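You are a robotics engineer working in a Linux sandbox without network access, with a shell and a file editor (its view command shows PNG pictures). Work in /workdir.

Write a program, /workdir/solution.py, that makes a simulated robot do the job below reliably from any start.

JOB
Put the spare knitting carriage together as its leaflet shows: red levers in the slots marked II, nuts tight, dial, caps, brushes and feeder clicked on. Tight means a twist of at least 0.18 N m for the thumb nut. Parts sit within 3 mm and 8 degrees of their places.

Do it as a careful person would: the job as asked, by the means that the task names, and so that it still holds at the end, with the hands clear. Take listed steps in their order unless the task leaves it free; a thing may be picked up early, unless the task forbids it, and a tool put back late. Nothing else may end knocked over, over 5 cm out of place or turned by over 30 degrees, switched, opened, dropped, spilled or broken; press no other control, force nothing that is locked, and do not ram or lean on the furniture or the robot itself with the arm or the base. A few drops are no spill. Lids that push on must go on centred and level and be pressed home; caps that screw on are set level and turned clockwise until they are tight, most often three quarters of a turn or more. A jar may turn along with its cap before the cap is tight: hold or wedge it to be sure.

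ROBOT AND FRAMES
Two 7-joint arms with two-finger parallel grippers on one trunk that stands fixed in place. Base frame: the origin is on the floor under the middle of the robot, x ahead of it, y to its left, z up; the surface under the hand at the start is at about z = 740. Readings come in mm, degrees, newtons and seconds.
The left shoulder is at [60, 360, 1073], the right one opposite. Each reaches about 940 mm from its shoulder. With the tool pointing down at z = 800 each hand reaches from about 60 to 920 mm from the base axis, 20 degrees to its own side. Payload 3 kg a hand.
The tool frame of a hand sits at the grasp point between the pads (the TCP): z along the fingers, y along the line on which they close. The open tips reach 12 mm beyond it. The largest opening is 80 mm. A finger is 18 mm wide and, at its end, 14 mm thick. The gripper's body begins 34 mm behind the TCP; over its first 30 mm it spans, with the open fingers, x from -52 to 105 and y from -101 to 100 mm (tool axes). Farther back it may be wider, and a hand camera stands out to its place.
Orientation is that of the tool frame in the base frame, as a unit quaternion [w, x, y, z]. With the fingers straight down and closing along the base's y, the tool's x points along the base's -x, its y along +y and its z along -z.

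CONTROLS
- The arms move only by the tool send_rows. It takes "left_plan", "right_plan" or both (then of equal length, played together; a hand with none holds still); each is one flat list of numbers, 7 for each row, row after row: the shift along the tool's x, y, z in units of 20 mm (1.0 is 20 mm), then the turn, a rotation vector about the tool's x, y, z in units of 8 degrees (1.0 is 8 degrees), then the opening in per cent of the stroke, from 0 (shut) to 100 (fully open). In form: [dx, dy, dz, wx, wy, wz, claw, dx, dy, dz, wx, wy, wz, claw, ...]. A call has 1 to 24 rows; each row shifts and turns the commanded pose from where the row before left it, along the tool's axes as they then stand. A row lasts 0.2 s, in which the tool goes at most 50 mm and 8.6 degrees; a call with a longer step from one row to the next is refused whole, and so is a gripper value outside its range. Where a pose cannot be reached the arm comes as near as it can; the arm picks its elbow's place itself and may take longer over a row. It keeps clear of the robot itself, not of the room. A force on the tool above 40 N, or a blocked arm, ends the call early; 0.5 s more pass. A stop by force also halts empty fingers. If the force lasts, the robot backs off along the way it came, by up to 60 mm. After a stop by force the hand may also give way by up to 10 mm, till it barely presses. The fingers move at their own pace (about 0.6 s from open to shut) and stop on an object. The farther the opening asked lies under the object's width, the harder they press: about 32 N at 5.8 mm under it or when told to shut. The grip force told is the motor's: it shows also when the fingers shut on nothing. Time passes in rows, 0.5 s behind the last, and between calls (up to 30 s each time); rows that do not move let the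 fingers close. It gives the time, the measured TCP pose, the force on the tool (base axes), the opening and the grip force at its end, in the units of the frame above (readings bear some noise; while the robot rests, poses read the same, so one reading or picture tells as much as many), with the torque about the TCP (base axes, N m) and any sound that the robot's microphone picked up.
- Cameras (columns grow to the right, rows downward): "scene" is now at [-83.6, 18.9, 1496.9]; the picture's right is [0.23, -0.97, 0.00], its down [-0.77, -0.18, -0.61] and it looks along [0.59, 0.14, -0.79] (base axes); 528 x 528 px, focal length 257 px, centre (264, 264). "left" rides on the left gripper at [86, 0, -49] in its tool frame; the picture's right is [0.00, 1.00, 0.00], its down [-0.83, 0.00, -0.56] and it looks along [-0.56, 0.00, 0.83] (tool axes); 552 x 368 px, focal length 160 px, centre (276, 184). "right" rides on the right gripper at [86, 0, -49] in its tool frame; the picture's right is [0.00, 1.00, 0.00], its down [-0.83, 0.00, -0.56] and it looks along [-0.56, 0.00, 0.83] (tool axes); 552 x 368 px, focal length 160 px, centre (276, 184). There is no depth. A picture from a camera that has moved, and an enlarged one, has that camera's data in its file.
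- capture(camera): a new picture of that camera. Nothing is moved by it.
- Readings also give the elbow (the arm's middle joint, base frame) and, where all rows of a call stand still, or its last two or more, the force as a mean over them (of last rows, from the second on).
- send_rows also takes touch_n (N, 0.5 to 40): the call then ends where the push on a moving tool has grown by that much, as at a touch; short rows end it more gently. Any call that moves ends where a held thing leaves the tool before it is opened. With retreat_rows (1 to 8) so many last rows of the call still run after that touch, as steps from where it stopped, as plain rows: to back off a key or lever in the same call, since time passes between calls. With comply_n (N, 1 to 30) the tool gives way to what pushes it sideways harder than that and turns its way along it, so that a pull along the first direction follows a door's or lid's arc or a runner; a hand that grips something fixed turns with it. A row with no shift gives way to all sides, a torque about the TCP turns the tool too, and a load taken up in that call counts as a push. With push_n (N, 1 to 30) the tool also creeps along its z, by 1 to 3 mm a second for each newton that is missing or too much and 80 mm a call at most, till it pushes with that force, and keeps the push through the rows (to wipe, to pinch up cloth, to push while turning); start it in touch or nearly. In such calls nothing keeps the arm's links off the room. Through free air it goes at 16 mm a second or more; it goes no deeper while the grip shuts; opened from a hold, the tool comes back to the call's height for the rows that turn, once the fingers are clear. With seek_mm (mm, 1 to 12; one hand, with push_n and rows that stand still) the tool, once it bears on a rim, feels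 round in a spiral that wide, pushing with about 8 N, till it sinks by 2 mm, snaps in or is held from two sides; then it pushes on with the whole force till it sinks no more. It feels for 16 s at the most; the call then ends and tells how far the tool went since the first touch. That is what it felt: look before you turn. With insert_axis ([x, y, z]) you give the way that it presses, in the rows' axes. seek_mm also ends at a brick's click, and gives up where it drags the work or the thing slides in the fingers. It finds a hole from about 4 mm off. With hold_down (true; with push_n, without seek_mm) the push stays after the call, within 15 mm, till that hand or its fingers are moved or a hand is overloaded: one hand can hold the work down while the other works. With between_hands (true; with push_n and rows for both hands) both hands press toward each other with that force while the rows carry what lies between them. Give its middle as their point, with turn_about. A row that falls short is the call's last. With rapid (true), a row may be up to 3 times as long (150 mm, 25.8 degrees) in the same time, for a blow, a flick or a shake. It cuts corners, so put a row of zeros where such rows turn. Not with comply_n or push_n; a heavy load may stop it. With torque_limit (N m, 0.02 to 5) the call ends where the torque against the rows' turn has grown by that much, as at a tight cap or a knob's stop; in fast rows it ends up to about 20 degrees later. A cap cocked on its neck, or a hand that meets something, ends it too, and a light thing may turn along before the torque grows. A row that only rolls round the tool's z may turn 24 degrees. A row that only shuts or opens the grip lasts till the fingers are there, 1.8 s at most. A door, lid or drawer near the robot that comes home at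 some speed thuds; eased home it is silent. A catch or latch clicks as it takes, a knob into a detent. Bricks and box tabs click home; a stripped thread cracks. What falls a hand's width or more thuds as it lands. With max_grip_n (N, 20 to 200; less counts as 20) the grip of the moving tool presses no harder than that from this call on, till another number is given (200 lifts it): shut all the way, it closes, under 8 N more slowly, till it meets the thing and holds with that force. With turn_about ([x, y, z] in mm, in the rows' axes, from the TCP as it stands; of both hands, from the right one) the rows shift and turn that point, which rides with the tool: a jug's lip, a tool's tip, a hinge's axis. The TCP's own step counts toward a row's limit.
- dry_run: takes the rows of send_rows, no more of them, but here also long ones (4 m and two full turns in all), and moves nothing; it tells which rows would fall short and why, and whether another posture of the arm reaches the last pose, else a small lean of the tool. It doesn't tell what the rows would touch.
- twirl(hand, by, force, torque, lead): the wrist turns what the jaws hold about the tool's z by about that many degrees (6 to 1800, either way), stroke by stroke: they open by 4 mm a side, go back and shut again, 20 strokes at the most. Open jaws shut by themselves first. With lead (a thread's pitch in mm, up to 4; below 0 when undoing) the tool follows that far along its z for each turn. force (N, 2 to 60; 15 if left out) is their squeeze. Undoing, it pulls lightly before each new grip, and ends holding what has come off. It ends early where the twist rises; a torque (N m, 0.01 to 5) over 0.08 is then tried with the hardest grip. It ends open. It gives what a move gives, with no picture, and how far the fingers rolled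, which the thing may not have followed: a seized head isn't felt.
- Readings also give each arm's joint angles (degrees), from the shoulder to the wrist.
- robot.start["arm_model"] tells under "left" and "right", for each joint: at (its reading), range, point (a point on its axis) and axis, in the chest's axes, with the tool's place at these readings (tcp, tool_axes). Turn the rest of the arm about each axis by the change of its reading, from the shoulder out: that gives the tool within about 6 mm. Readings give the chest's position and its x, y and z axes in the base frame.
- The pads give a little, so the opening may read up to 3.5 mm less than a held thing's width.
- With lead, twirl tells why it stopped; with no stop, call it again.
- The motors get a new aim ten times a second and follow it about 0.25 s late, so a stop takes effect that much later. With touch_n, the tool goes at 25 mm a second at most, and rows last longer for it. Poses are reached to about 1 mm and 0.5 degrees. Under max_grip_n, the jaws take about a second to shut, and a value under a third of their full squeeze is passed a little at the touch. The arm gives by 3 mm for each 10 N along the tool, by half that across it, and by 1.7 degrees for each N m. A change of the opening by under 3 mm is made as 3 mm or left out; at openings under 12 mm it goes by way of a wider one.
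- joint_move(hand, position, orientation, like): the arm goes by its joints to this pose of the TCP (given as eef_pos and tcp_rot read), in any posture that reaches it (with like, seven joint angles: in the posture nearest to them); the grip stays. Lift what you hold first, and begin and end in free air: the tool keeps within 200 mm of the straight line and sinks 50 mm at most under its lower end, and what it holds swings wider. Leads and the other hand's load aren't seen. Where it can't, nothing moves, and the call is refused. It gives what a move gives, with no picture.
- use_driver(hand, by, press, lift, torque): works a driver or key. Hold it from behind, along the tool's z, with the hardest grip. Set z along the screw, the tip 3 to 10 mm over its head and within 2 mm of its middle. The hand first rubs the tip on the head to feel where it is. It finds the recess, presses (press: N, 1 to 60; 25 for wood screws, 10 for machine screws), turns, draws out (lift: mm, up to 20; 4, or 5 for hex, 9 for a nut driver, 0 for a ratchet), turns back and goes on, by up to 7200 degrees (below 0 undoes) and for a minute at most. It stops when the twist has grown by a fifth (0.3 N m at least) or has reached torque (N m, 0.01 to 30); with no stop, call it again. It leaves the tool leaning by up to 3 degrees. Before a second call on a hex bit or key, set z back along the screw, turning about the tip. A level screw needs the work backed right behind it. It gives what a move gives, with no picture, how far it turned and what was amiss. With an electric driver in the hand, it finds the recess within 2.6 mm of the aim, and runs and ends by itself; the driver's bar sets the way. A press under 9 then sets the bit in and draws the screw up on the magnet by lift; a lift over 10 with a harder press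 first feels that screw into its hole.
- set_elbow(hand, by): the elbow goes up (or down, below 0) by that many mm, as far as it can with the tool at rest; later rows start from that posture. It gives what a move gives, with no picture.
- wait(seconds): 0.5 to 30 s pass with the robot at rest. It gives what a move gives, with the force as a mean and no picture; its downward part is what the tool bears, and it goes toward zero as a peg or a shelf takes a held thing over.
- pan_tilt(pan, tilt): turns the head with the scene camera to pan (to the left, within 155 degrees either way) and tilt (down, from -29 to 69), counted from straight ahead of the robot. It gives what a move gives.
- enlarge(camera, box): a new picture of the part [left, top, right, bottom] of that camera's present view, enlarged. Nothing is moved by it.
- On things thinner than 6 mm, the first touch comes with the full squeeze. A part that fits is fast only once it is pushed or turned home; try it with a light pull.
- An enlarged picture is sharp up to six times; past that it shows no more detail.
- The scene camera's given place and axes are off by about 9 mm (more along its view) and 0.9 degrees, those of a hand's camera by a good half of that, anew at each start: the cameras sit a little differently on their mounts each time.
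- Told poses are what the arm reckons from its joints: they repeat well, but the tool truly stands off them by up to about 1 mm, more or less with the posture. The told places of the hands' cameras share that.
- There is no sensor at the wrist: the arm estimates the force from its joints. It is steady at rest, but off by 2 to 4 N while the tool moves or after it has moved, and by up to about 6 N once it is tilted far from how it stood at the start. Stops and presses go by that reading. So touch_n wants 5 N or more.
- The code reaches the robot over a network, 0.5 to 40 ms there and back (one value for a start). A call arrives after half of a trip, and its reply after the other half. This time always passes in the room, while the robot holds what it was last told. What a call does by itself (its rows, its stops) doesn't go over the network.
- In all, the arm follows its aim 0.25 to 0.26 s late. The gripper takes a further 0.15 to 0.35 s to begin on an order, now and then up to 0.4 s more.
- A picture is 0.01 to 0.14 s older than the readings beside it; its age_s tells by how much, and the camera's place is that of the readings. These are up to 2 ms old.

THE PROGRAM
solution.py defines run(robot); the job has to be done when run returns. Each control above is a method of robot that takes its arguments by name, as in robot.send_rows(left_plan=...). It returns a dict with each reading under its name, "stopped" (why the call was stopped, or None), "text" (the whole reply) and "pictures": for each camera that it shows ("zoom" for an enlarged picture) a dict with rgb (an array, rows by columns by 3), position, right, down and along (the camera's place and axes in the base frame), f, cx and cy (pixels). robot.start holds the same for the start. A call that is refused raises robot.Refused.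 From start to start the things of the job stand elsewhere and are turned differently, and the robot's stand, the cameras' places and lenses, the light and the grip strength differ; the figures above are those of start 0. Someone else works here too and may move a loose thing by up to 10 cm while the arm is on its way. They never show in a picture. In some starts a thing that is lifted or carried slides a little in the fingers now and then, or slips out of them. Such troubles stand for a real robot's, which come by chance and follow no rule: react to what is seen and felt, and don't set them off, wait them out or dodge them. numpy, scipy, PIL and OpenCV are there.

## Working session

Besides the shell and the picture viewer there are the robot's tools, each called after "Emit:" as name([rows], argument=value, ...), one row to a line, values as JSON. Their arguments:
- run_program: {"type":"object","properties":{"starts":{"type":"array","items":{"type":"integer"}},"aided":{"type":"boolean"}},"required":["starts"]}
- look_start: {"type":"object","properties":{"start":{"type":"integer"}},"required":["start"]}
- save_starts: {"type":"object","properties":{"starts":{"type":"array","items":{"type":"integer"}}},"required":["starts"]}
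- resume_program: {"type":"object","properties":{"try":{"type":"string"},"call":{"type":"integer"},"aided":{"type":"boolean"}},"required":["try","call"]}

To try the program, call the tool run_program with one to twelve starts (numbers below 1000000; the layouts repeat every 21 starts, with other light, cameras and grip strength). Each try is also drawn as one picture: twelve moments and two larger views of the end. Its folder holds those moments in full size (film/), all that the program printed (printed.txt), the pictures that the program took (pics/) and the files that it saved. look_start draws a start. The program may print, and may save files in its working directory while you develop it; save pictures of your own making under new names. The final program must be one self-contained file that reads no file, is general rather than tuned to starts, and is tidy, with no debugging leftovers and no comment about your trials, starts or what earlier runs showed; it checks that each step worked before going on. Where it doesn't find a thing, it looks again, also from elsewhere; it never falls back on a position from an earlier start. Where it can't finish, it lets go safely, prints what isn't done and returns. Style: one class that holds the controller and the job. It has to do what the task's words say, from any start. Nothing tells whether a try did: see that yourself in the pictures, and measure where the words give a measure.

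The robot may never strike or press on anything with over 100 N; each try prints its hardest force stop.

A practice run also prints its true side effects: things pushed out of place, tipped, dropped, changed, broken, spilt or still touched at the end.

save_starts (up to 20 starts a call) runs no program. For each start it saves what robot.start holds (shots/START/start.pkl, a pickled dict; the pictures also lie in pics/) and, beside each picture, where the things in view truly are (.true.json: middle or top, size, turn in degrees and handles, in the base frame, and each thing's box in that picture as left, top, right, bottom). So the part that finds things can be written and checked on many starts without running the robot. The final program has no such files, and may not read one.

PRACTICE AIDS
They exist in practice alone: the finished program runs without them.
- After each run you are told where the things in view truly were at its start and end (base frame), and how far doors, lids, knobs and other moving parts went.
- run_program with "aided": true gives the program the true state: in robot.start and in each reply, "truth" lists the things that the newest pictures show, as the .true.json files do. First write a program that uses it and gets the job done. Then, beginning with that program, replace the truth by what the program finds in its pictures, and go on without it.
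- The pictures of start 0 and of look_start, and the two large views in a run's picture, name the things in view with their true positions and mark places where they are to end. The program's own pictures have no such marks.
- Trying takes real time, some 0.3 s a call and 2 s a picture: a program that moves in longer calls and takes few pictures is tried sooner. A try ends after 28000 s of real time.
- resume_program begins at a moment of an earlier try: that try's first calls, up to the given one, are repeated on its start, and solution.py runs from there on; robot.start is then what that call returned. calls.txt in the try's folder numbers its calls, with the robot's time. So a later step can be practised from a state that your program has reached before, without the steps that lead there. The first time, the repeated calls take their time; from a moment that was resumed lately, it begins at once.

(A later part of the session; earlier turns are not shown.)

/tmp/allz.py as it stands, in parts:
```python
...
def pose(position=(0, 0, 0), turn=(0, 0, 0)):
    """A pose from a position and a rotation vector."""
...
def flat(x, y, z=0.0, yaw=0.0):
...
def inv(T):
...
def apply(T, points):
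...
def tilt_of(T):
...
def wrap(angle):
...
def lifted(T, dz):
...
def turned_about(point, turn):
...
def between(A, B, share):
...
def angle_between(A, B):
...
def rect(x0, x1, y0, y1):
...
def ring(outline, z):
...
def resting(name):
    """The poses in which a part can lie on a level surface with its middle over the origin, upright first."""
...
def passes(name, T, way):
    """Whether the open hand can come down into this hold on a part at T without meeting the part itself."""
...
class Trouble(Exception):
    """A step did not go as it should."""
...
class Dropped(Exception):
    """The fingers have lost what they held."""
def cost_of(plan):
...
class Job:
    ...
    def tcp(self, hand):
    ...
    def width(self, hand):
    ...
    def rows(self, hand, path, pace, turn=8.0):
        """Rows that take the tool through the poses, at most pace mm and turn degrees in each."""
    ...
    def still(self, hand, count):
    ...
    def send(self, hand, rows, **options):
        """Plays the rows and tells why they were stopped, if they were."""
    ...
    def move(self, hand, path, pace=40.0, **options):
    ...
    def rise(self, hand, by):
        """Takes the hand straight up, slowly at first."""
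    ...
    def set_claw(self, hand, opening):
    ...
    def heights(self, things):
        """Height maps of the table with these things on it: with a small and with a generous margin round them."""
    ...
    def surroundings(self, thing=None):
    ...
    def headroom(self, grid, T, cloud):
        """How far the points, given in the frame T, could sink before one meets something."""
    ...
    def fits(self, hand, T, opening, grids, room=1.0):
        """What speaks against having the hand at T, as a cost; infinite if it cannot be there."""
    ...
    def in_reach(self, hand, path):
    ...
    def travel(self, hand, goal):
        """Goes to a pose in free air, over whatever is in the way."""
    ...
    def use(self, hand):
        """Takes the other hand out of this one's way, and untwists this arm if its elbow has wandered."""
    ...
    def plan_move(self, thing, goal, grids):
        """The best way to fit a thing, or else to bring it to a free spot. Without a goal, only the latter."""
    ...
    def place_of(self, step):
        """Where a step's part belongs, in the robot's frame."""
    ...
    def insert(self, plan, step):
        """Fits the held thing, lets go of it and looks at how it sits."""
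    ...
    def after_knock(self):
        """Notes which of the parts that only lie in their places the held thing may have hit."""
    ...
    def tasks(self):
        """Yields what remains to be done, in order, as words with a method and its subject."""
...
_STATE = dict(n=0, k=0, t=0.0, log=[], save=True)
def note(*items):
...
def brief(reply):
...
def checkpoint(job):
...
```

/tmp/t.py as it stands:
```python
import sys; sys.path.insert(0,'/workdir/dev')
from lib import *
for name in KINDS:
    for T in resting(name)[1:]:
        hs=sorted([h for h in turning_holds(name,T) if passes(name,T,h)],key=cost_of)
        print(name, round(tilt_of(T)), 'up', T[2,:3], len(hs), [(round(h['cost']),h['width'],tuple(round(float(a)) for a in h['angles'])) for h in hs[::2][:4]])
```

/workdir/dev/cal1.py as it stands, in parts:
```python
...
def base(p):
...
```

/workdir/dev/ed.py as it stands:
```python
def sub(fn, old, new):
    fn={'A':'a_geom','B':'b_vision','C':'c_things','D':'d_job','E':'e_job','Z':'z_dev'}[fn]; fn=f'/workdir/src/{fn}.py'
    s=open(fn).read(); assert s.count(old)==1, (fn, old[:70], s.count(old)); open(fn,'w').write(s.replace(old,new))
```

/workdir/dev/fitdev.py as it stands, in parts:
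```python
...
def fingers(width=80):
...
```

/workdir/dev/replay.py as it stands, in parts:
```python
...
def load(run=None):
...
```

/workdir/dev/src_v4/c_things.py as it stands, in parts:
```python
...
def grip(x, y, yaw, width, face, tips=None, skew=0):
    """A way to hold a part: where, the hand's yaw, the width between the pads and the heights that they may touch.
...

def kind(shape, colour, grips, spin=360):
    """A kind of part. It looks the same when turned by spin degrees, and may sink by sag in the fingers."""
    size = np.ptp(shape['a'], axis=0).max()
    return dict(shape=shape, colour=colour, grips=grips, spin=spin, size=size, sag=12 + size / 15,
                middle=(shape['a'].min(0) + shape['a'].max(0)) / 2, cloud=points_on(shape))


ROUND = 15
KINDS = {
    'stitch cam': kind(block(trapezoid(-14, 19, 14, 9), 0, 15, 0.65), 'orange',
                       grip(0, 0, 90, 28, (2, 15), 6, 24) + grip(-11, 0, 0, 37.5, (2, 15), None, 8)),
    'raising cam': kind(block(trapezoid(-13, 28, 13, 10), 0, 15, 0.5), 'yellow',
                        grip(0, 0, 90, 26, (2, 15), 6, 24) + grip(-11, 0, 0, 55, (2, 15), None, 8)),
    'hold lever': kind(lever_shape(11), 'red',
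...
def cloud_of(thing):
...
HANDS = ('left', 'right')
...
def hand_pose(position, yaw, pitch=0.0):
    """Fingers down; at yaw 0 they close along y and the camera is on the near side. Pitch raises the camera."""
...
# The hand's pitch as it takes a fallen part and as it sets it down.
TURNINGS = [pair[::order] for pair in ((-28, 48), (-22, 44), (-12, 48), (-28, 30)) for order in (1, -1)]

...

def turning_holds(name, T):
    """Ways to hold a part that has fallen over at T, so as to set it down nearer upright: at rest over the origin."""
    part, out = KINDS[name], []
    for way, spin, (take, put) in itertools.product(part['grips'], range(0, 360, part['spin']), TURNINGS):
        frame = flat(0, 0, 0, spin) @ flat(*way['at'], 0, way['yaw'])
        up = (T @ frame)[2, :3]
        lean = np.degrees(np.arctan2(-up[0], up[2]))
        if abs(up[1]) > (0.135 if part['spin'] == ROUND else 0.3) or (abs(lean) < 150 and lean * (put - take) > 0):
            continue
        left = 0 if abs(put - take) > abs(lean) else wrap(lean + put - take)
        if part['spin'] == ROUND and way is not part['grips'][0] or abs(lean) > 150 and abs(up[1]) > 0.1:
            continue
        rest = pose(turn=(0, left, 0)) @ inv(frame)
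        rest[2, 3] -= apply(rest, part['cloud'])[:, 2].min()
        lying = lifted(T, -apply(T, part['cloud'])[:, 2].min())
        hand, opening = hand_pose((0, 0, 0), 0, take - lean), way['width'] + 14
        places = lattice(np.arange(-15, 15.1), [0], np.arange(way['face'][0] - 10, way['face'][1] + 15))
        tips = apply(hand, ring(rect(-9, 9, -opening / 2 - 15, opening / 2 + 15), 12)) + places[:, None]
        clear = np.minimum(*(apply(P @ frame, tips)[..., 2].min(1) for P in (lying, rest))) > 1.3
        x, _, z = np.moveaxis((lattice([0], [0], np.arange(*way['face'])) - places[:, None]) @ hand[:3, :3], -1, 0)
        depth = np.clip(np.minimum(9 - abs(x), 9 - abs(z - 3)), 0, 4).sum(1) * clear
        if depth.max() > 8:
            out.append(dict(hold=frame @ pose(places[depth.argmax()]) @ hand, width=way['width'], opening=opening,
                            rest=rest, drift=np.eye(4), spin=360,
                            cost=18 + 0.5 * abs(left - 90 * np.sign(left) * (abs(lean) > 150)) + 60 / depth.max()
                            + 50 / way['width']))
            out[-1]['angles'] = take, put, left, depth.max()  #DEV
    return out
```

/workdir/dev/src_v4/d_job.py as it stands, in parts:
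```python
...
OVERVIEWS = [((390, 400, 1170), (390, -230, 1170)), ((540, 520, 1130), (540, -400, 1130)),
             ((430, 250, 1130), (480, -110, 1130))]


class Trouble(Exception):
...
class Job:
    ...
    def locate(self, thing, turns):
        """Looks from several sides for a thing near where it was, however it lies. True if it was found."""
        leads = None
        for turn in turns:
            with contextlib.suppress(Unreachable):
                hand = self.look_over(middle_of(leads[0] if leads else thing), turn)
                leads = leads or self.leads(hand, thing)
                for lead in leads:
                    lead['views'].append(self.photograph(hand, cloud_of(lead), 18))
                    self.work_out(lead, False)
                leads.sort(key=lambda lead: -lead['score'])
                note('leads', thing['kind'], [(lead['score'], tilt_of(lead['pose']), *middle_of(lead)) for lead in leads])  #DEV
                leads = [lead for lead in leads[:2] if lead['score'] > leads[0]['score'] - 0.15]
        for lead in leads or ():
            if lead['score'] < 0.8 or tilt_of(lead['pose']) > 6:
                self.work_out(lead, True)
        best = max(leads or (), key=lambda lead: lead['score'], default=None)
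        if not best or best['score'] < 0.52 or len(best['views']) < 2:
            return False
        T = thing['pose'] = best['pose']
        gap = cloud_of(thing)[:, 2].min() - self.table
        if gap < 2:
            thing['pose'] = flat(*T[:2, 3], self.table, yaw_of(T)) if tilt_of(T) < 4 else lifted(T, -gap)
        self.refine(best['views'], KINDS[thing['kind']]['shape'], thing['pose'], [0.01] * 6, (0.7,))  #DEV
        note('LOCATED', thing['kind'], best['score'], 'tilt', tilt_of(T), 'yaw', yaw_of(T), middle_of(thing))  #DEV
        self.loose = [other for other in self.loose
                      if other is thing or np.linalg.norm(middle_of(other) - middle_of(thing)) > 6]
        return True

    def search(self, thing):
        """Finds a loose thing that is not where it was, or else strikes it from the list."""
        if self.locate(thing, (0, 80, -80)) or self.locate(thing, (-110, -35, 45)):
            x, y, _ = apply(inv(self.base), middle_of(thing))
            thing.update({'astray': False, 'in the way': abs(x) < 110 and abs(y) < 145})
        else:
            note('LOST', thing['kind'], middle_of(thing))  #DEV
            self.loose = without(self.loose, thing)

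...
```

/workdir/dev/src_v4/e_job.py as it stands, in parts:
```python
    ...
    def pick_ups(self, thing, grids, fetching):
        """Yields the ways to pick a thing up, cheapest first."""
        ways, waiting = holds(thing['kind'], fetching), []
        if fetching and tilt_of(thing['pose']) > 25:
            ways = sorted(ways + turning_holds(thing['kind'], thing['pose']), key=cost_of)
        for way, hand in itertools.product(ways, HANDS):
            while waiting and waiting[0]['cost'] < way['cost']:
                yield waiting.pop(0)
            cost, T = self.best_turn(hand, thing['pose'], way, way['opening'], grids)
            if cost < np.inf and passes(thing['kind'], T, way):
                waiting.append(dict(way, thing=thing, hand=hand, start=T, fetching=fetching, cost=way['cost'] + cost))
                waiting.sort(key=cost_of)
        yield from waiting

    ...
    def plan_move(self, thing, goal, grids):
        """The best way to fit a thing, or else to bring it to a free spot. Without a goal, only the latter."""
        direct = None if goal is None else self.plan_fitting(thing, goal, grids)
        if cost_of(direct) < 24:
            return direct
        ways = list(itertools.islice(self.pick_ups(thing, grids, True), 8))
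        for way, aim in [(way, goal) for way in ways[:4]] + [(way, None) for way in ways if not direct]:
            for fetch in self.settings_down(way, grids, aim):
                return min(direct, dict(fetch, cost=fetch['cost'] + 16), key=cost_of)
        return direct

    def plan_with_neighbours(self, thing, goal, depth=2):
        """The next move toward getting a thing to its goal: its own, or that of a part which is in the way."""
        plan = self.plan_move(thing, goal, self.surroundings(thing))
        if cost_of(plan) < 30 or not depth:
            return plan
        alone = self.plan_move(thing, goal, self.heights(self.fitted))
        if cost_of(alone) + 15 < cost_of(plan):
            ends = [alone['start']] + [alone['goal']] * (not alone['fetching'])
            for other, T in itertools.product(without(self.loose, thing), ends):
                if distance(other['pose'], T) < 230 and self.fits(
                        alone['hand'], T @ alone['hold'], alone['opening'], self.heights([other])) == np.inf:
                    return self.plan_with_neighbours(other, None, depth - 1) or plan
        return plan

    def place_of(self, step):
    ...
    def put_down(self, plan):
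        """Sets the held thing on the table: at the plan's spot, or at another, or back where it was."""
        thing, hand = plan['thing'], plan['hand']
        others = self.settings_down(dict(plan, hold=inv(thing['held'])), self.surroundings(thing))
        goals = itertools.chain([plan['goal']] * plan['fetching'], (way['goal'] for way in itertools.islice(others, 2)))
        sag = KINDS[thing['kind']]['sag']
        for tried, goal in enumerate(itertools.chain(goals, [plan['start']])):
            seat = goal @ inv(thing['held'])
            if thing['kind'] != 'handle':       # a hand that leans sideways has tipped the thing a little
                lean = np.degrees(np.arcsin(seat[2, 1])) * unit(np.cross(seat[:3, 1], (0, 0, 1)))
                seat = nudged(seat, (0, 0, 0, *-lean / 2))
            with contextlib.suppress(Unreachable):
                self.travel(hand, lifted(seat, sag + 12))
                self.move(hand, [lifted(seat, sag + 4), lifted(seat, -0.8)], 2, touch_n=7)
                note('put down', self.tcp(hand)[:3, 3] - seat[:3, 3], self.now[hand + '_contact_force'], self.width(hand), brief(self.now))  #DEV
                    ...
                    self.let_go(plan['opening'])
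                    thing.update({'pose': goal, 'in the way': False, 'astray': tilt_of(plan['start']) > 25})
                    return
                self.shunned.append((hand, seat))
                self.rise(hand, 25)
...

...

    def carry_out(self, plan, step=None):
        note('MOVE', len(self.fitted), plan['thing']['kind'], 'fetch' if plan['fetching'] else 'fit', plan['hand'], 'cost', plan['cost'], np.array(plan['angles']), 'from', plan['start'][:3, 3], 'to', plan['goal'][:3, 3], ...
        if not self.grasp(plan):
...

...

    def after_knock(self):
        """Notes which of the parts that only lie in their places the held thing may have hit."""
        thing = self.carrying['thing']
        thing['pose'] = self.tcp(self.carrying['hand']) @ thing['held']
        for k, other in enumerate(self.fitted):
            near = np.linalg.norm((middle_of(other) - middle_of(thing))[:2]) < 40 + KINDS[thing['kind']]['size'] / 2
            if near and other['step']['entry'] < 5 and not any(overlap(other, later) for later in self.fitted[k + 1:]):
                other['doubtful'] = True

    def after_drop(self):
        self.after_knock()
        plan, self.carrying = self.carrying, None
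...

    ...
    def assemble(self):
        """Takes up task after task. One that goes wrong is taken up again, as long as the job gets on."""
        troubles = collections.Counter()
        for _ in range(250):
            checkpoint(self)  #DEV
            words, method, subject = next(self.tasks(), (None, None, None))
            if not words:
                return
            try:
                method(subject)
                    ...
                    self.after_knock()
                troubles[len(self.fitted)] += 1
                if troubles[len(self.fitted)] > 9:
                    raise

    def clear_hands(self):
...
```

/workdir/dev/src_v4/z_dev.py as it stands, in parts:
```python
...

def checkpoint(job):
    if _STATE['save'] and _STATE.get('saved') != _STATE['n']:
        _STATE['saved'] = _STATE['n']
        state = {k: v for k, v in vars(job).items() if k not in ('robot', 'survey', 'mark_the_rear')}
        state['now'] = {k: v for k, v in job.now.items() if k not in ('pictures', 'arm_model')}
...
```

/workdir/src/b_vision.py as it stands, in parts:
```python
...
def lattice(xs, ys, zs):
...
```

```bash
cd /workdir/dev && python3 - <<'E'
from ed import sub
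import re
s=open('/workdir/src/c_things.py').read()
a=s.index('def turning_holds'); 
s=s[:a]+'''def deepest_bite(way, hand, poses, opening):
    """Where (grip's frame) a hand that is turned so gets most of the part between its pads, and how much that is.

    The fingertips have to clear the ground with the grip's frame at each of the poses.
    """
    low, high = way['face']
    places = lattice(np.arange(-15, 15.1), [0], np.arange(low - 10, high + 15))
    tips = apply(hand, ring(rect(-9, 9, -opening / 2 - 15, opening / 2 + 15), 12)) + places[:, None]
    clear = np.min([apply(T, tips)[..., 2].min(1) for T in poses], 0) > 1.3
    if low > 3:     # the part may be wider below the face
        clear &= places[:, 2] + apply(hand, lattice([-9, 9], [0], [-6.5, 12]))[:, 2].min() > low - 2
    x, _, z = np.moveaxis((lattice([0], [0], np.arange(low, high)) - places[:, None]) @ hand[:3, :3], -1, 0)
    bite = np.clip(np.minimum(9 - abs(x), 9 - abs(z - 3)), 0, 4).sum(1) * clear
    return places[bite.argmax()], bite.max()


def turning_holds(name, T):
    """Yields ways to hold a part that has fallen over at T, and to set it down nearer upright: at its rest pose."""
    part = KINDS[name]
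    lying = lifted(T, -apply(T, part['cloud'])[:, 2].min())
    grips, most_roll = (part['grips'][:1], 0.135) if part['spin'] == ROUND else (part['grips'], 0.42)
    for way, spin, (take, put) in itertools.product(grips, range(0, 360, part['spin']), TURNINGS):
        frame = flat(0, 0, 0, spin) @ flat(*way['at'], 0, way['yaw'])
        up = (T @ frame)[2, :3]
        lean = np.degrees(np.arctan2(-up[0], up[2]))
        on_head = abs(lean) > 150
        if abs(up[1]) > most_roll or not on_head and lean * (put - take) > 0:
            continue
        left = 0 if abs(put - take) > abs(lean) else wrap(lean + put - take)
        rest = pose(turn=(0, left, 0)) @ inv(frame)
        rest[2, 3] -= apply(rest, part['cloud'])[:, 2].min()
        hand = hand_pose((0, 0, 0), 0, take - lean)
        place, bite = deepest_bite(way, hand, (lying @ frame, rest @ frame), way['width'] + 14)
        for gap in (14, 8, 26) if bite > 8 else ():
            cost = 18 + 0.5 * abs(abs(left) - 90 * on_head) + 60 / bite + 50 / way['width'] + 0.5 * abs(gap - 14)
            yield dict(hold=frame @ pose(place) @ hand, width=way['width'], opening=min(way['width'] + gap, 80),
                       angles=(take, put, left, bite, gap),  #DEV
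                       rest=rest, drift=np.eye(4), spin=360, cost=cost + 30 * abs(up[1]))
'''
open('/workdir/src/c_things.py','w').write(s)
sub('C', """TURNINGS = [pair[::order] for pair in ((-28, 48), (-22, 44), (-12, 48), (-28, 30)) for order in (1, -1)]""",
"""TURNINGS = ([pair[::order] for pair in ((-28, 48), (-22, 44), (-12, 48), (-28, 30)) for order in (1, -1)]
            + [(0, 48), (15, -28), (0, -28), (0, 0)])
PUSH = 22.0         # how far the fingertips push a part that they cannot take""")
sub('E', "ways = sorted(ways + turning_holds(thing['kind'], thing['pose']), key=cost_of)", "ways = sorted([*ways, *turning_holds(thing['kind'], thing['pose'])], key=cost_of)")
# plan
sub('E', "return min(direct, dict(fetch, cost=fetch['cost'] + 16), key=cost_of)", "return min(direct, dict(fetch, cost=fetch['cost'] + (16 if aim is goal else 46)), key=cost_of)")
sub('E', '''        plan = self.plan_move(thing, goal, self.surroundings(thing))
        if cost_of(plan) < 30 or not depth:
            return plan
        alone = self.plan_move(thing, goal, self.heights(self.fitted))
''', '''        plan = self.plan_move(thing, goal, self.surroundings(thing))
        alone = self.plan_move(thing, goal, self.heights(self.fitted)) if depth and cost_of(plan) > 30 else None
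''')
sub('E', '''                    return self.plan_with_neighbours(other, None, depth - 1) or plan
        return plan
''', '''                    return self.plan_with_neighbours(other, None, depth - 1) or plan or self.plan_push(thing)
        return plan or self.plan_push(thing)
''')
sub('E', '''    def plan_with_neighbours(self''', '''    def plan_push(self, thing):
        """The best way to push a thing with the shut fingers: so that it tips upright, or else into the open."""
        cloud, up, best = cloud_of(thing), thing['pose'][:3, 2], None
        before, after = self.surroundings(), self.surroundings(thing)
        for turn, depth in itertools.product(range(0, 360, 30), (6, 12)):
            frame = flat(0, 0, max(cloud[:, 2].max() - depth, cloud[:, 2].min() + 2),
                         turn + np.degrees(np.arctan2(-up[1], -up[0])))
            way, points = frame[:3, 0], apply(inv(frame), cloud)
            met = points[points[:, 2] > -1]
            blocked = self.headroom(after[0], pose(PUSH * way), cloud) < self.headroom(after[0], np.eye(4), cloud) - 4.5
            for hand, (yaw, half) in itertools.product(HANDS, ((0, 9), (90, 15), (180, 9), (270, 15))):
                start, end = (frame @ hand_pose((x - half, met[:, 1].mean(), 12), yaw)
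                              for x in (points[:, 0].min() - 4, met[:, 0].min() + PUSH))
                cost = (75 + 15 * way @ up + 4 * way[0] + 25 * blocked + depth / 3 + self.fits(hand, start, 0, before)
                        + max(self.fits(hand, T, 0, after) for T in (between(start, end, 0.5), end)))
                if cost < cost_of(best):
                    best = dict(thing=thing, hand=hand, push=(start, end), cost=cost)
        return best

    def plan_with_neighbours(self''')
sub('E', '''    def carry_out(self, plan, step=None):
''', '''    def push(self, plan):
        """Pushes a thing, if its pose is from a close look; in either case it has to be looked for afterwards."""
        thing, hand, (start, end) = plan['thing'], plan['hand'], plan['push']
        thing['astray'] = True
        note('PUSH', thing['kind'], hand, 'located', thing.get('located'), 'cost', plan['cost'], start[:3, 3], end[:3, 3], 'up', thing['pose'][:3, 2])  #DEV
        if not thing.pop('located', False):
            return
        self.use(hand)
        self.claw[hand] = 0
        self.shunned.append((hand, start))
        self.travel(hand, lifted(start, 40))
        if not self.move(hand, [lifted(start, 24), start], 3, touch_n=9):
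            self.move(hand, [end], 2, touch_n=9)
            note('pushed to', self.tcp(hand)[:3, 3], brief(self.now))  #DEV
            self.move(hand, [between(self.aim[hand], start, 0.15)], 2)
        self.rise(hand, 50)
        self.doubt_neighbours(thing)

    def carry_out(self, plan, step=None):
        if 'push' in plan:
            return self.push(plan)
''')
sub('E', '''    def after_knock(self):
        """Notes which of the parts that only lie in their places the held thing may have hit."""
        thing = self.carrying['thing']
        thing['pose'] = self.tcp(self.carrying['hand']) @ thing['held']
        for k, other''', '''    def doubt_neighbours(self, thing):
        """Notes which of the parts that only lie in their places a thing may have hit."""
        for k, other''')
sub('E', '''    def after_drop(self):
''', '''    def after_knock(self):
        thing = self.carrying['thing']
        thing['pose'] = self.tcp(self.carrying['hand']) @ thing['held']
        self.doubt_neighbours(thing)

    def after_drop(self):
''')
sub('E', '''        troubles = collections.Counter()
        for _ in range(250):
            checkpoint(self)  #DEV
            words, method, subject = next(self.tasks(), (None, None, None))
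            if not words:
                return
            try:''', '''        efforts = collections.Counter()
        while task := next(self.tasks(), None):
            checkpoint(self)  #DEV
            words, method, subject = task
            efforts[len(self.fitted)] += 1
            if efforts[len(self.fitted)] > PATIENCE:
                raise Trouble(f'there seems to be no way to {words}')
            try:''')
sub('E', '''                troubles[len(self.fitted)] += 1
                if troubles[len(self.fitted)] > 9:
                    raise
''', '')
sub('D', '''             ((430, 250, 1130), (480, -110, 1130))]
''', '''             ((430, 250, 1130), (480, -110, 1130))]
PATIENCE = 40       # how many moves and searches may go by without another part being fitted
''')
sub('D', "thing.update({'astray': False, 'in the way'", "thing.update({'astray': False, 'located': True, 'in the way'")
sub('E', "thing.update({'pose': goal, 'in the way': False, 'astray': tilt_of(plan['start']) > 25})", "thing.update({'pose': goal, 'in the way': False, 'astray': tilt_of(plan['start']) > 25})")
sub('D', '''        T = thing['pose'] = best['pose']
''', '''        T, part = best['pose'], KINDS[thing['kind']]
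        if part['reversible']:
            T = min(T, T @ turned_about(part['middle'], (180, 0, 0)),
                    key=lambda T: tilt_of(T) + 0.3 * angle_between(T, thing['pose']))
        thing['pose'] = T
''')
sub('C', '''def kind(shape, colour, grips, spin=360):
    """A kind of part. It looks the same when turned by spin degrees, and may sink by sag in the fingers."""''',
'''def kind(shape, colour, grips, spin=360, reversible=False):
    """A kind of part. It looks the same when turned by spin degrees, and also upside down if it is reversible.

    Sag is how far it may sink in the fingers.
    """''')
sub('C', "spin=spin, size=size, sag=12 + size / 15,", "spin=spin, reversible=reversible, size=size, sag=12 + size / 15,")
sub('C', "grip(-11, 0, 0, 37.5, (2, 15), None, 8)),", "grip(-11, 0, 0, 37.5, (2, 15), None, 8), reversible=True),")
sub('C', "grip(-11, 0, 0, 55, (2, 15), None, 8)),", "grip(-11, 0, 0, 55, (2, 15), None, 8), reversible=True),")
sub('Z', '''def checkpoint(job):
''', '''def checkpoint(job):
    if time.time() - _STATE.setdefault('began', time.time()) > _STATE.get('limit', 3600):
        raise SystemExit('dev time limit')
''')
E
sed -i 's/hs=sorted(\[h for h in turning_holds(name,T) if passes(name,T,h)\],key=cost_of)/t0=time.time(); hs=sorted([h for h in turning_holds(name,T) if passes(name,T,h)],key=cost_of)/; s/len(hs), /len(hs), round(time.time()-t0,1), /; s/hs\[::2\]\[:4\]/hs[::3][:3]/' /tmp/t.py; python3 /tmp/t.py
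```

```text
stitch cam 180 up [ 0.  0. -1.] 138 0.7 [(28, 37.5, (-28, 48, -104, 33, 14)), (29, 28, (-28, 48, -104, 33, 14)), (31, 37.5, (-28, 48, -104, 33, 8))]
stitch cam 90 up [-0.34  0.94  0.  ] 0 0.0 []
stitch cam 90 up [-0.34 -0.94  0.  ] 0 0.0 []
stitch cam 90 up [1. 0. 0.] 12 0.1 [(45, 37.5, (0, 48, -42, 13, 14)), (55, 37.5, (0, -28, 62, 13, 14)), (69, 37.5, (0, 0, -90, 13, 14))]
stitch cam 90 up [-1.  0.  0.] 39 0.2 [(27, 37.5, (48, -28, 14, 52, 14)), (31, 37.5, (-28, 48, -14, 51, 8)), (33, 37.5, (48, -28, 14, 52, 26))]
raising cam 180 up [ 0.  0. -1.] 138 0.7 [(28, 55, (-28, 48, -104, 33, 14)), (29, 26, (-28, 48, -104, 33, 14)), (31, 55, (-28, 48, -104, 33, 8))]
raising cam 90 up [1. 0. 0.] 0 0.0 []
raising cam 90 up [-1.  0.  0.] 39 0.2 [(27, 55, (48, -28, 14, 52, 14)), (30, 55, (-28, 48, -14, 51, 8)), (33, 55, (48, -28, 14, 52, 26))]
hold lever 90 up [1. 0. 0.] 39 0.3 [(34, 12, (-28, 48, -14, 13, 14)), (38, 12, (48, -28, 14, 10, 8)), (40, 12, (-28, 48, -14, 13, 26))]
hold lever 90 up [-1.  0.  0.] 39 0.2 [(34, 12, (-28, 48, -14, 13, 14)), (38, 12, (48, -28, 14, 10, 8)), (40, 12, (-28, 48, -14, 13, 26))]
hold lever 140 up [ 0.    0.64 -0.77] 39 0.3 [(56, 11, (48, -28, 64, 56, 14)), (59, 11, (-28, 48, -64, 51, 8)), (62, 11, (48, -28, 64, 56, 26))]
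hold lever 92 up [ 0.   -1.   -0.04] 39 0.2 [(33, 11, (-28, 48, -16, 21, 14)), (37, 11, (48, -28, 16, 16, 8)), (39, 11, (-28, 48, -16, 21, 26))]
hold lever 129 up [ 0.   -0.78 -0.62] 24 0.2 [(50, 11, (-28, 48, -53, 56, 14)), (53, 11, (48, -28, 53, 56, 8)), (56, 11, (-28, 48, -53, 56, 26))]
slip lever 140 up [ 0.    0.64 -0.77] 39 0.3 [(55, 14, (48, -28, 64, 56, 14)), (58, 14, (-28, 48, -64, 51, 8)), (61, 14, (48, -28, 64, 56, 26))]
slip lever 90 up [1. 0. 0.] 39 0.2 [(32, 12, (-28, 48, -14, 21, 14)), (36, 12, (48, -28, 14, 16, 8)), (38, 12, (-28, 48, -14, 21, 26))]
slip lever 90 up [-1.  0.  0.] 39 0.3 [(32, 12, (-28, 48, -14, 21, 14)), (36, 12, (48, -28, 14, 16, 8)), (38, 12, (-28, 48, -14, 21, 26))]
slip lever 92 up [ 0.   -1.   -0.04] 39 0.2 [(33, 14, (-28, 48, -16, 21, 14)), (36, 14, (48, -28, 16, 16, 8)), (39, 14, (-28, 48, -16, 21, 26))]
slip lever 129 up [ 0.   -0.78 -0.62] 24 0.2 [(49, 14, (-28, 48, -53, 56, 14)), (52, 14, (48, -28, 53, 56, 8)), (55, 14, (-28, 48, -53, 56, 26))]
cover 168 up [ 0.21  0.   -0.98] 0 0.1 []
tripper 29 up [-0.48  0.    0.88] 39 0.2 [(22, 18, (30, -28, 0, 53, 14)), (22, 18, (-22, 44, 0, 51, 14)), (22, 18, (-12, 48, 0, 51, 14))]
tripper 90 up [-0.41 -0.91 -0.  ] 0 0.0 []
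tripper 90 up [-0.41  0.91 -0.  ] 0 0.0 []
tripper 169 up [-0.18  0.   -0.98] 138 0.7 [(24, 18, (-28, 48, -93, 54, 14)), (27, 18, (48, -28, 93, 53, 8)), (30, 18, (-28, 48, -93, 54, 26))]
tripper 90 up [1. 0. 0.] 39 0.2 [(29, 18, (-28, 48, -14, 39, 14)), (33, 18, (48, -28, 14, 31, 8)), (35, 18, (-28, 48, -14, 39, 26))]
ring 180 up [ 0.  0. -1.] 864 6.9 [(33, 52, (-28, 48, -104, 9, 14)), (33, 52, (-28, 48, -104, 9, 14)), (33, 52, (-28, 48, -104, 9, 14))]
dial 180 up [ 0.  0. -1.] 864 6.4 [(28, 44, (-28, 48, -104, 41, 14)), (28, 44, (-28, 48, -104, 41, 14)), (28, 44, (-28, 48, -104, 41, 14))]
handle 95 up [-1.    0.   -0.09] 150 2.2 [(31, 46, (-28, 48, -19, 21, 14)), (32, 46, (48, -28, 19, 19, 14)), (34, 10.4, (48, -28, 19, 49, 14))]
cap 180 up [ 0.  0. -1.] 864 8.0 [(30, 18, (48, -28, 104, 32, 14)), (30, 18, (48, -28, 104, 32, 14)), (30, 18, (48, -28, 104, 32, 14))]
cap 90 up [0.71 0.71 0.  ] 39 0.4 [(30, 18, (-28, 48, -14, 35, 14)), (33, 18, (48, -28, 14, 30, 8)), (36, 18, (-28, 48, -14, 35, 26))]
cap 135 up [-0.64 -0.3  -0.71] 78 0.7 [(53, 18, (-28, 48, -59, 50, 14)), (56, 18, (48, -28, 59, 32, 14)), (58, 18, (-22, 44, -69, 47, 14))]
sinker plate 176 up [ 0.07  0.   -1.  ] 0 0.1 []
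nut 180 up [ 0.  0. -1.] 0 0.3 []
nut 54 up [-0.34  0.74  0.58] 39 0.3 [(23, 26, (-12, 48, 0, 57, 14)), (23, 26, (44, -22, 0, 52, 14)), (23, 26, (-28, 30, 0, 49, 14))]
nut 90 up [-0.09  1.   -0.  ] 39 0.3 [(31, 26, (-28, 48, -14, 46, 14)), (34, 26, (48, -28, 14, 36, 8)), (37, 26, (-28, 48, -14, 46, 26))]
feeder 90 up [-0.26 -0.97 -0.  ] 39 0.3 [(29, 20, (-28, 48, -14, 48, 14)), (32, 20, (48, -28, 14, 39, 8)), (35, 20, (-28, 48, -14, 48, 26))]
feeder 180 up [ 0.  0. -1.] 864 7.6 [(29, 20, (48, -28, 104, 59, 14)), (29, 20, (48, -28, 104, 59, 14)), (29, 20, (48, -28, 104, 59, 14))]
brush 180 up [ 0.  0. -1.] 0 0.4 []
brush 123 up [ 0.76 -0.36 -0.54] 9 0.2 [(66, 16, (-12, 48, -63, 13, 26)), (76, 16, (0, -28, 95, 12, 14)), (90, 16, (0, 0, -123, 12, 14))]
```

```bash
cd /workdir/dev && python3 - <<'E'
from ed import sub
sub('C', "if low > 3:  ", "if low > 5:  ")
sub('E', '''        plan = self.plan_move(thing, goal, self.surroundings(thing))
        alone =''', '''        if KINDS[thing['kind']]['reversible'] and tilt_of(thing['pose']) > 60 and (plan := self.plan_push(thing)):
            return plan
        plan = self.plan_move(thing, goal, self.surroundings(thing))
        alone =''')
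E
cat > /tmp/t2.py <<'E'
import sys; sys.path.insert(0,'/workdir/dev')
from lib import *
for name,T in (('brush',resting('brush')[2]),('tripper',pose(turn=(90,0,0))),('tripper',pose(turn=(-90,0,0)))):
    for h in sorted(turning_holds(name,T),key=cost_of)[:14]:
        if h['angles'][-1]!=8: print(name,round(h['cost']),np.array(h['angles']),passes(name,T,h),h['hold'][:3,3])
E
python3 /tmp/t2.py
```

```text
brush 60 [-12.    48.   -62.95  12.63  14.  ] False [ 9.53 -5.5  15.  ]
brush 66 [-12.    48.   -62.95  12.63  26.  ] True [ 9.53 -5.5  15.  ]
brush 66 [  0.    48.   -74.95  12.48  14.  ] True [ 8.66 -5.   16.  ]
brush 72 [  0.    48.   -74.95  12.48  26.  ] True [ 8.66 -5.   16.  ]
brush 76 [  0.   -28.    94.95  12.48  14.  ] True [ 8.66 -5.   16.  ]
brush 82 [  0.   -28.    94.95  12.48  26.  ] True [ 8.66 -5.   16.  ]
brush 90 [  0.     0.   122.95  12.48  14.  ] True [ 8.66 -5.   16.  ]
brush 90 [   0.      0.   -122.95   12.48   14.  ] True [ 8.66 -5.   16.  ]
brush 96 [  0.     0.   122.95  12.48  26.  ] True [ 8.66 -5.   16.  ]
tripper 29 [-28.    48.   -14.    23.08  14.  ] True [ 8.  8. 13.]
tripper 29 [ 48.   -28.    14.    22.66  14.  ] True [ 8.  8. 13.]
tripper 33 [-22.   44.  -24.   36.3  14. ] True [ 8.  7. 11.]
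tripper 33 [ 44.   -22.    24.    29.87  14.  ] True [ 8.  8. 10.]
tripper 35 [-28.    48.   -14.    23.08  26.  ] True [ 8.  8. 13.]
tripper 35 [ 48.   -28.    14.    22.66  26.  ] True [ 8.  8. 13.]
tripper 36 [-12.    48.   -30.    39.51  14.  ] True [ 8.  7. 10.]
tripper 37 [ 48.   -12.    30.    29.12  14.  ] True [ 8.  8. 10.]
tripper 37 [-28.    30.   -32.    33.37  14.  ] True [8. 8. 9.]
tripper 37 [ 30.   -28.    32.    32.96  14.  ] True [8. 8. 9.]
tripper 29 [-28.    48.   -14.    23.08  14.  ] True [ 8. -8. 13.]
tripper 29 [ 48.   -28.    14.    22.66  14.  ] True [ 8. -8. 13.]
tripper 33 [-22.   44.  -24.   36.3  14. ] True [ 8. -7. 11.]
tripper 33 [ 44.   -22.    24.    29.87  14.  ] True [ 8. -8. 10.]
tripper 35 [-28.    48.   -14.    23.08  26.  ] True [ 8. -8. 13.]
tripper 35 [ 48.   -28.    14.    22.66  26.  ] True [ 8. -8. 13.]
tripper 36 [-12.    48.   -30.    39.51  14.  ] True [ 8. -7. 10.]
tripper 37 [ 48.   -12.    30.    29.12  14.  ] True [ 8. -8. 10.]
tripper 37 [-28.    30.   -32.    33.37  14.  ] True [ 8. -8.  9.]
tripper 37 [ 30.   -28.    32.    32.96  14.  ] True [ 8. -8.  9.]
```

```bash
cd /workdir/dev && cat > /tmp/t2.py <<'E'
import sys; sys.path.insert(0,'/workdir/dev')
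from lib import *
part=KINDS['brush']; way=part['grips'][0]
for lean in (123,-123):
    T=pose(turn=(0,lean,0)); lying=lifted(T,-apply(T,part['cloud'])[:,2].min())
    print(apply(lying,[[0,0,6],[0,0,18]]))
    for take in (48,30,15,0,-12,-28):
        print(lean,take,deepest_bite(way,hand_pose((0,0,0),0,take-lean),(lying,),30))
print(resting('brush')[2][2,:3])
E
python3 /tmp/t2.py
```

```text
[[ 5.03  0.   12.81]
 [15.1   0.    6.27]]
123 48 (array([-11.,   0.,  16.]), np.float64(6.000244744306455))
123 30 (array([-10.,   0.,  14.]), np.float64(22.895923722009275))
123 15 (array([-9.,  0., 15.]), np.float64(24.9003023338137))
123 0 (array([-8.,  0., 16.]), np.float64(18.63438008021755))
123 -12 (array([-9.,  0., 15.]), np.float64(13.644660940672622))
123 -28 (array([-10.,   0.,  15.]), np.float64(2.215837646557148))
[[ -5.03   0.    12.81]
 [-15.1    0.     6.27]]
-123 48 (array([ 8.,  0., 12.]), np.float64(12.24331251262539))
-123 30 (array([10.,  0., 14.]), np.float64(3.0836820309025663))
-123 15 (array([ 9.,  0., 15.]), np.float64(11.862787605144144))
-123 0 (array([ 8.,  0., 16.]), np.float64(18.63438008021755))
-123 -12 (array([ 9.,  0., 15.]), np.float64(23.876202487527586))
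-123 -28 (array([10.,  0., 14.]), np.float64(22.59211791411542))
[ 0.76 -0.36 -0.54]
```

```bash
cd /workdir/dev && python3 - <<'E'
from ed import sub
sub('C', """    grips, most_roll = (part['grips'][:1], 0.135) if part['spin'] == ROUND else (part['grips'], 0.42)
""", """    grips, most_roll, downhill = part['grips'], 0.42, 0
    if part['spin'] == ROUND:
        grips, most_roll, downhill = grips[:1], 0.1, np.degrees(np.arctan2(T[2, 1], T[2, 0]))
""")
sub('C', "frame = flat(0, 0, 0, spin) @ flat(*way['at'], 0, way['yaw'])\n        up", "frame = flat(0, 0, 0, downhill + spin) @ flat(*way['at'], 0, way['yaw'])\n        up")
E
python3 /tmp/t.py | grep "brush\|nut\|cap\|feeder"
cat > x_drop.py <<'E'
_STATE['limit'] = 4500
_RNG = dict()


def inject(job, hand, path, load):
    """Practice only: lets the part go on its way, to try the recovery."""
    rng = _RNG.setdefault('rng', np.random.default_rng(int(abs(job.base[0, 3] * 1e4)) % 100000 + SEED))
    if not load or load.get('injected') or len(path) < 8 or rng.random() > CHANCE.get(load['kind'], 0.5):
        return
    load['injected'] = True
    k = max(3, int(len(path) * rng.uniform(0.55, 1.0)) - 3)
    up, pitch = rng.uniform(8, 30), rng.uniform(-25, 25)
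    big = KINDS[load['kind']]['size'] > 100
    bent = [lifted(T, up) @ pose(turn=(0, pitch * (0.3 if big else 1), 0)) for T in path[k:k + 5]]
    if not job.in_reach(hand, path[:k] + bent):
        return
    job.move(hand, path[:k:2] + [lifted(path[k], up), bent[0]], 25)
    note('INJECT', load['kind'], 'at', apply(inv(job.base), job.tcp(hand)[:3, 3]), 'pitch', pitch)
    job.claw[hand] = min(80, job.width(hand) + 10)
    job.send(hand, job.still(hand, 1) + job.rows(hand, bent[1:], 25))
    job.set_claw(hand, 0)
    raise Dropped('injected')


SEED, CHANCE = 0, {'cover': 0.3, 'ring': 0.3, 'sinker plate': 0.4}
E
cd .. && python3 dev/build.py dev && cd dev && python3 - <<'E'
import sys; sys.argv=['x']
from replay import *
G=load(); G['_STATE']['n']=77
st=pickle.load(open('../runs/027_start7/state077.pkl','rb'))
j=G['Job'].__new__(G['Job']); vars(j).update(st)
import time
for t in j.loose:
    if t['kind']=='stitch cam':
        t0=time.time(); p=j.plan_with_neighbours(t,j.place_of(j.steps[0])); print(t['pose'][:3,2], time.time()-t0, p['cost'], p['thing'] is t, p['hand'], [T[:3,3] for T in p.get('push',())])
E
```

```text
cap 180 up [ 0.  0. -1.] 864 7.5 [(30, 18, (48, -28, 104, 32, 14)), (30, 18, (48, -28, 104, 32, 14)), (30, 18, (48, -28, 104, 32, 14))]
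cap 90 up [0.71 0.71 0.  ] 39 0.4 [(30, 18, (-28, 48, -14, 35, 14)), (33, 18, (48, -28, 14, 30, 8)), (36, 18, (-28, 48, -14, 35, 26))]
cap 135 up [-0.64 -0.3  -0.71] 39 0.4 [(51, 18, (-28, 48, -59, 51, 14)), (54, 18, (48, -28, 59, 50, 8)), (57, 18, (-28, 48, -59, 51, 26))]
nut 180 up [ 0.  0. -1.] 864 8.1 [(28, 26, (48, -28, 104, 44, 14)), (28, 26, (48, -28, 104, 44, 14)), (28, 26, (48, -28, 104, 44, 14))]
nut 54 up [-0.34  0.74  0.58] 39 0.4 [(21, 26, (-22, 44, 0, 57, 14)), (21, 26, (48, -28, 0, 55, 14)), (21, 26, (-28, 48, 0, 55, 14))]
nut 90 up [-0.09  1.   -0.  ] 39 0.3 [(28, 26, (-28, 48, -14, 59, 14)), (31, 26, (48, -28, 14, 58, 8)), (34, 26, (-28, 48, -14, 59, 26))]
feeder 90 up [-0.26 -0.97 -0.  ] 39 0.3 [(29, 20, (-28, 48, -14, 48, 14)), (32, 20, (48, -28, 14, 39, 8)), (35, 20, (-28, 48, -14, 48, 26))]
feeder 180 up [ 0.  0. -1.] 864 7.4 [(29, 20, (48, -28, 104, 59, 14)), (29, 20, (48, -28, 104, 59, 14)), (29, 20, (48, -28, 104, 59, 14))]
brush 180 up [ 0.  0. -1.] 0 0.3 []
brush 123 up [ 0.76 -0.36 -0.54] 14 0.2 [(53, 16, (-28, 48, -47, 23, 26)), (62, 16, (0, 48, -75, 19, 14)), (68, 16, (0, 48, -75, 19, 26))]
2121 lines
[0. 0. 1.] 16.15482783317566 68.12438820640213 True right []
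[-0.99 -0.12 -0.  ] 0.485933780670166 74.20554841919522 True right [array([569.21, 178.6 , 795.63]), array([595.02, 181.69, 795.63])]
```

```bash
cd /workdir && python3 dev/build.py dev dev/x_drop.py
```

```text
2148 lines
```

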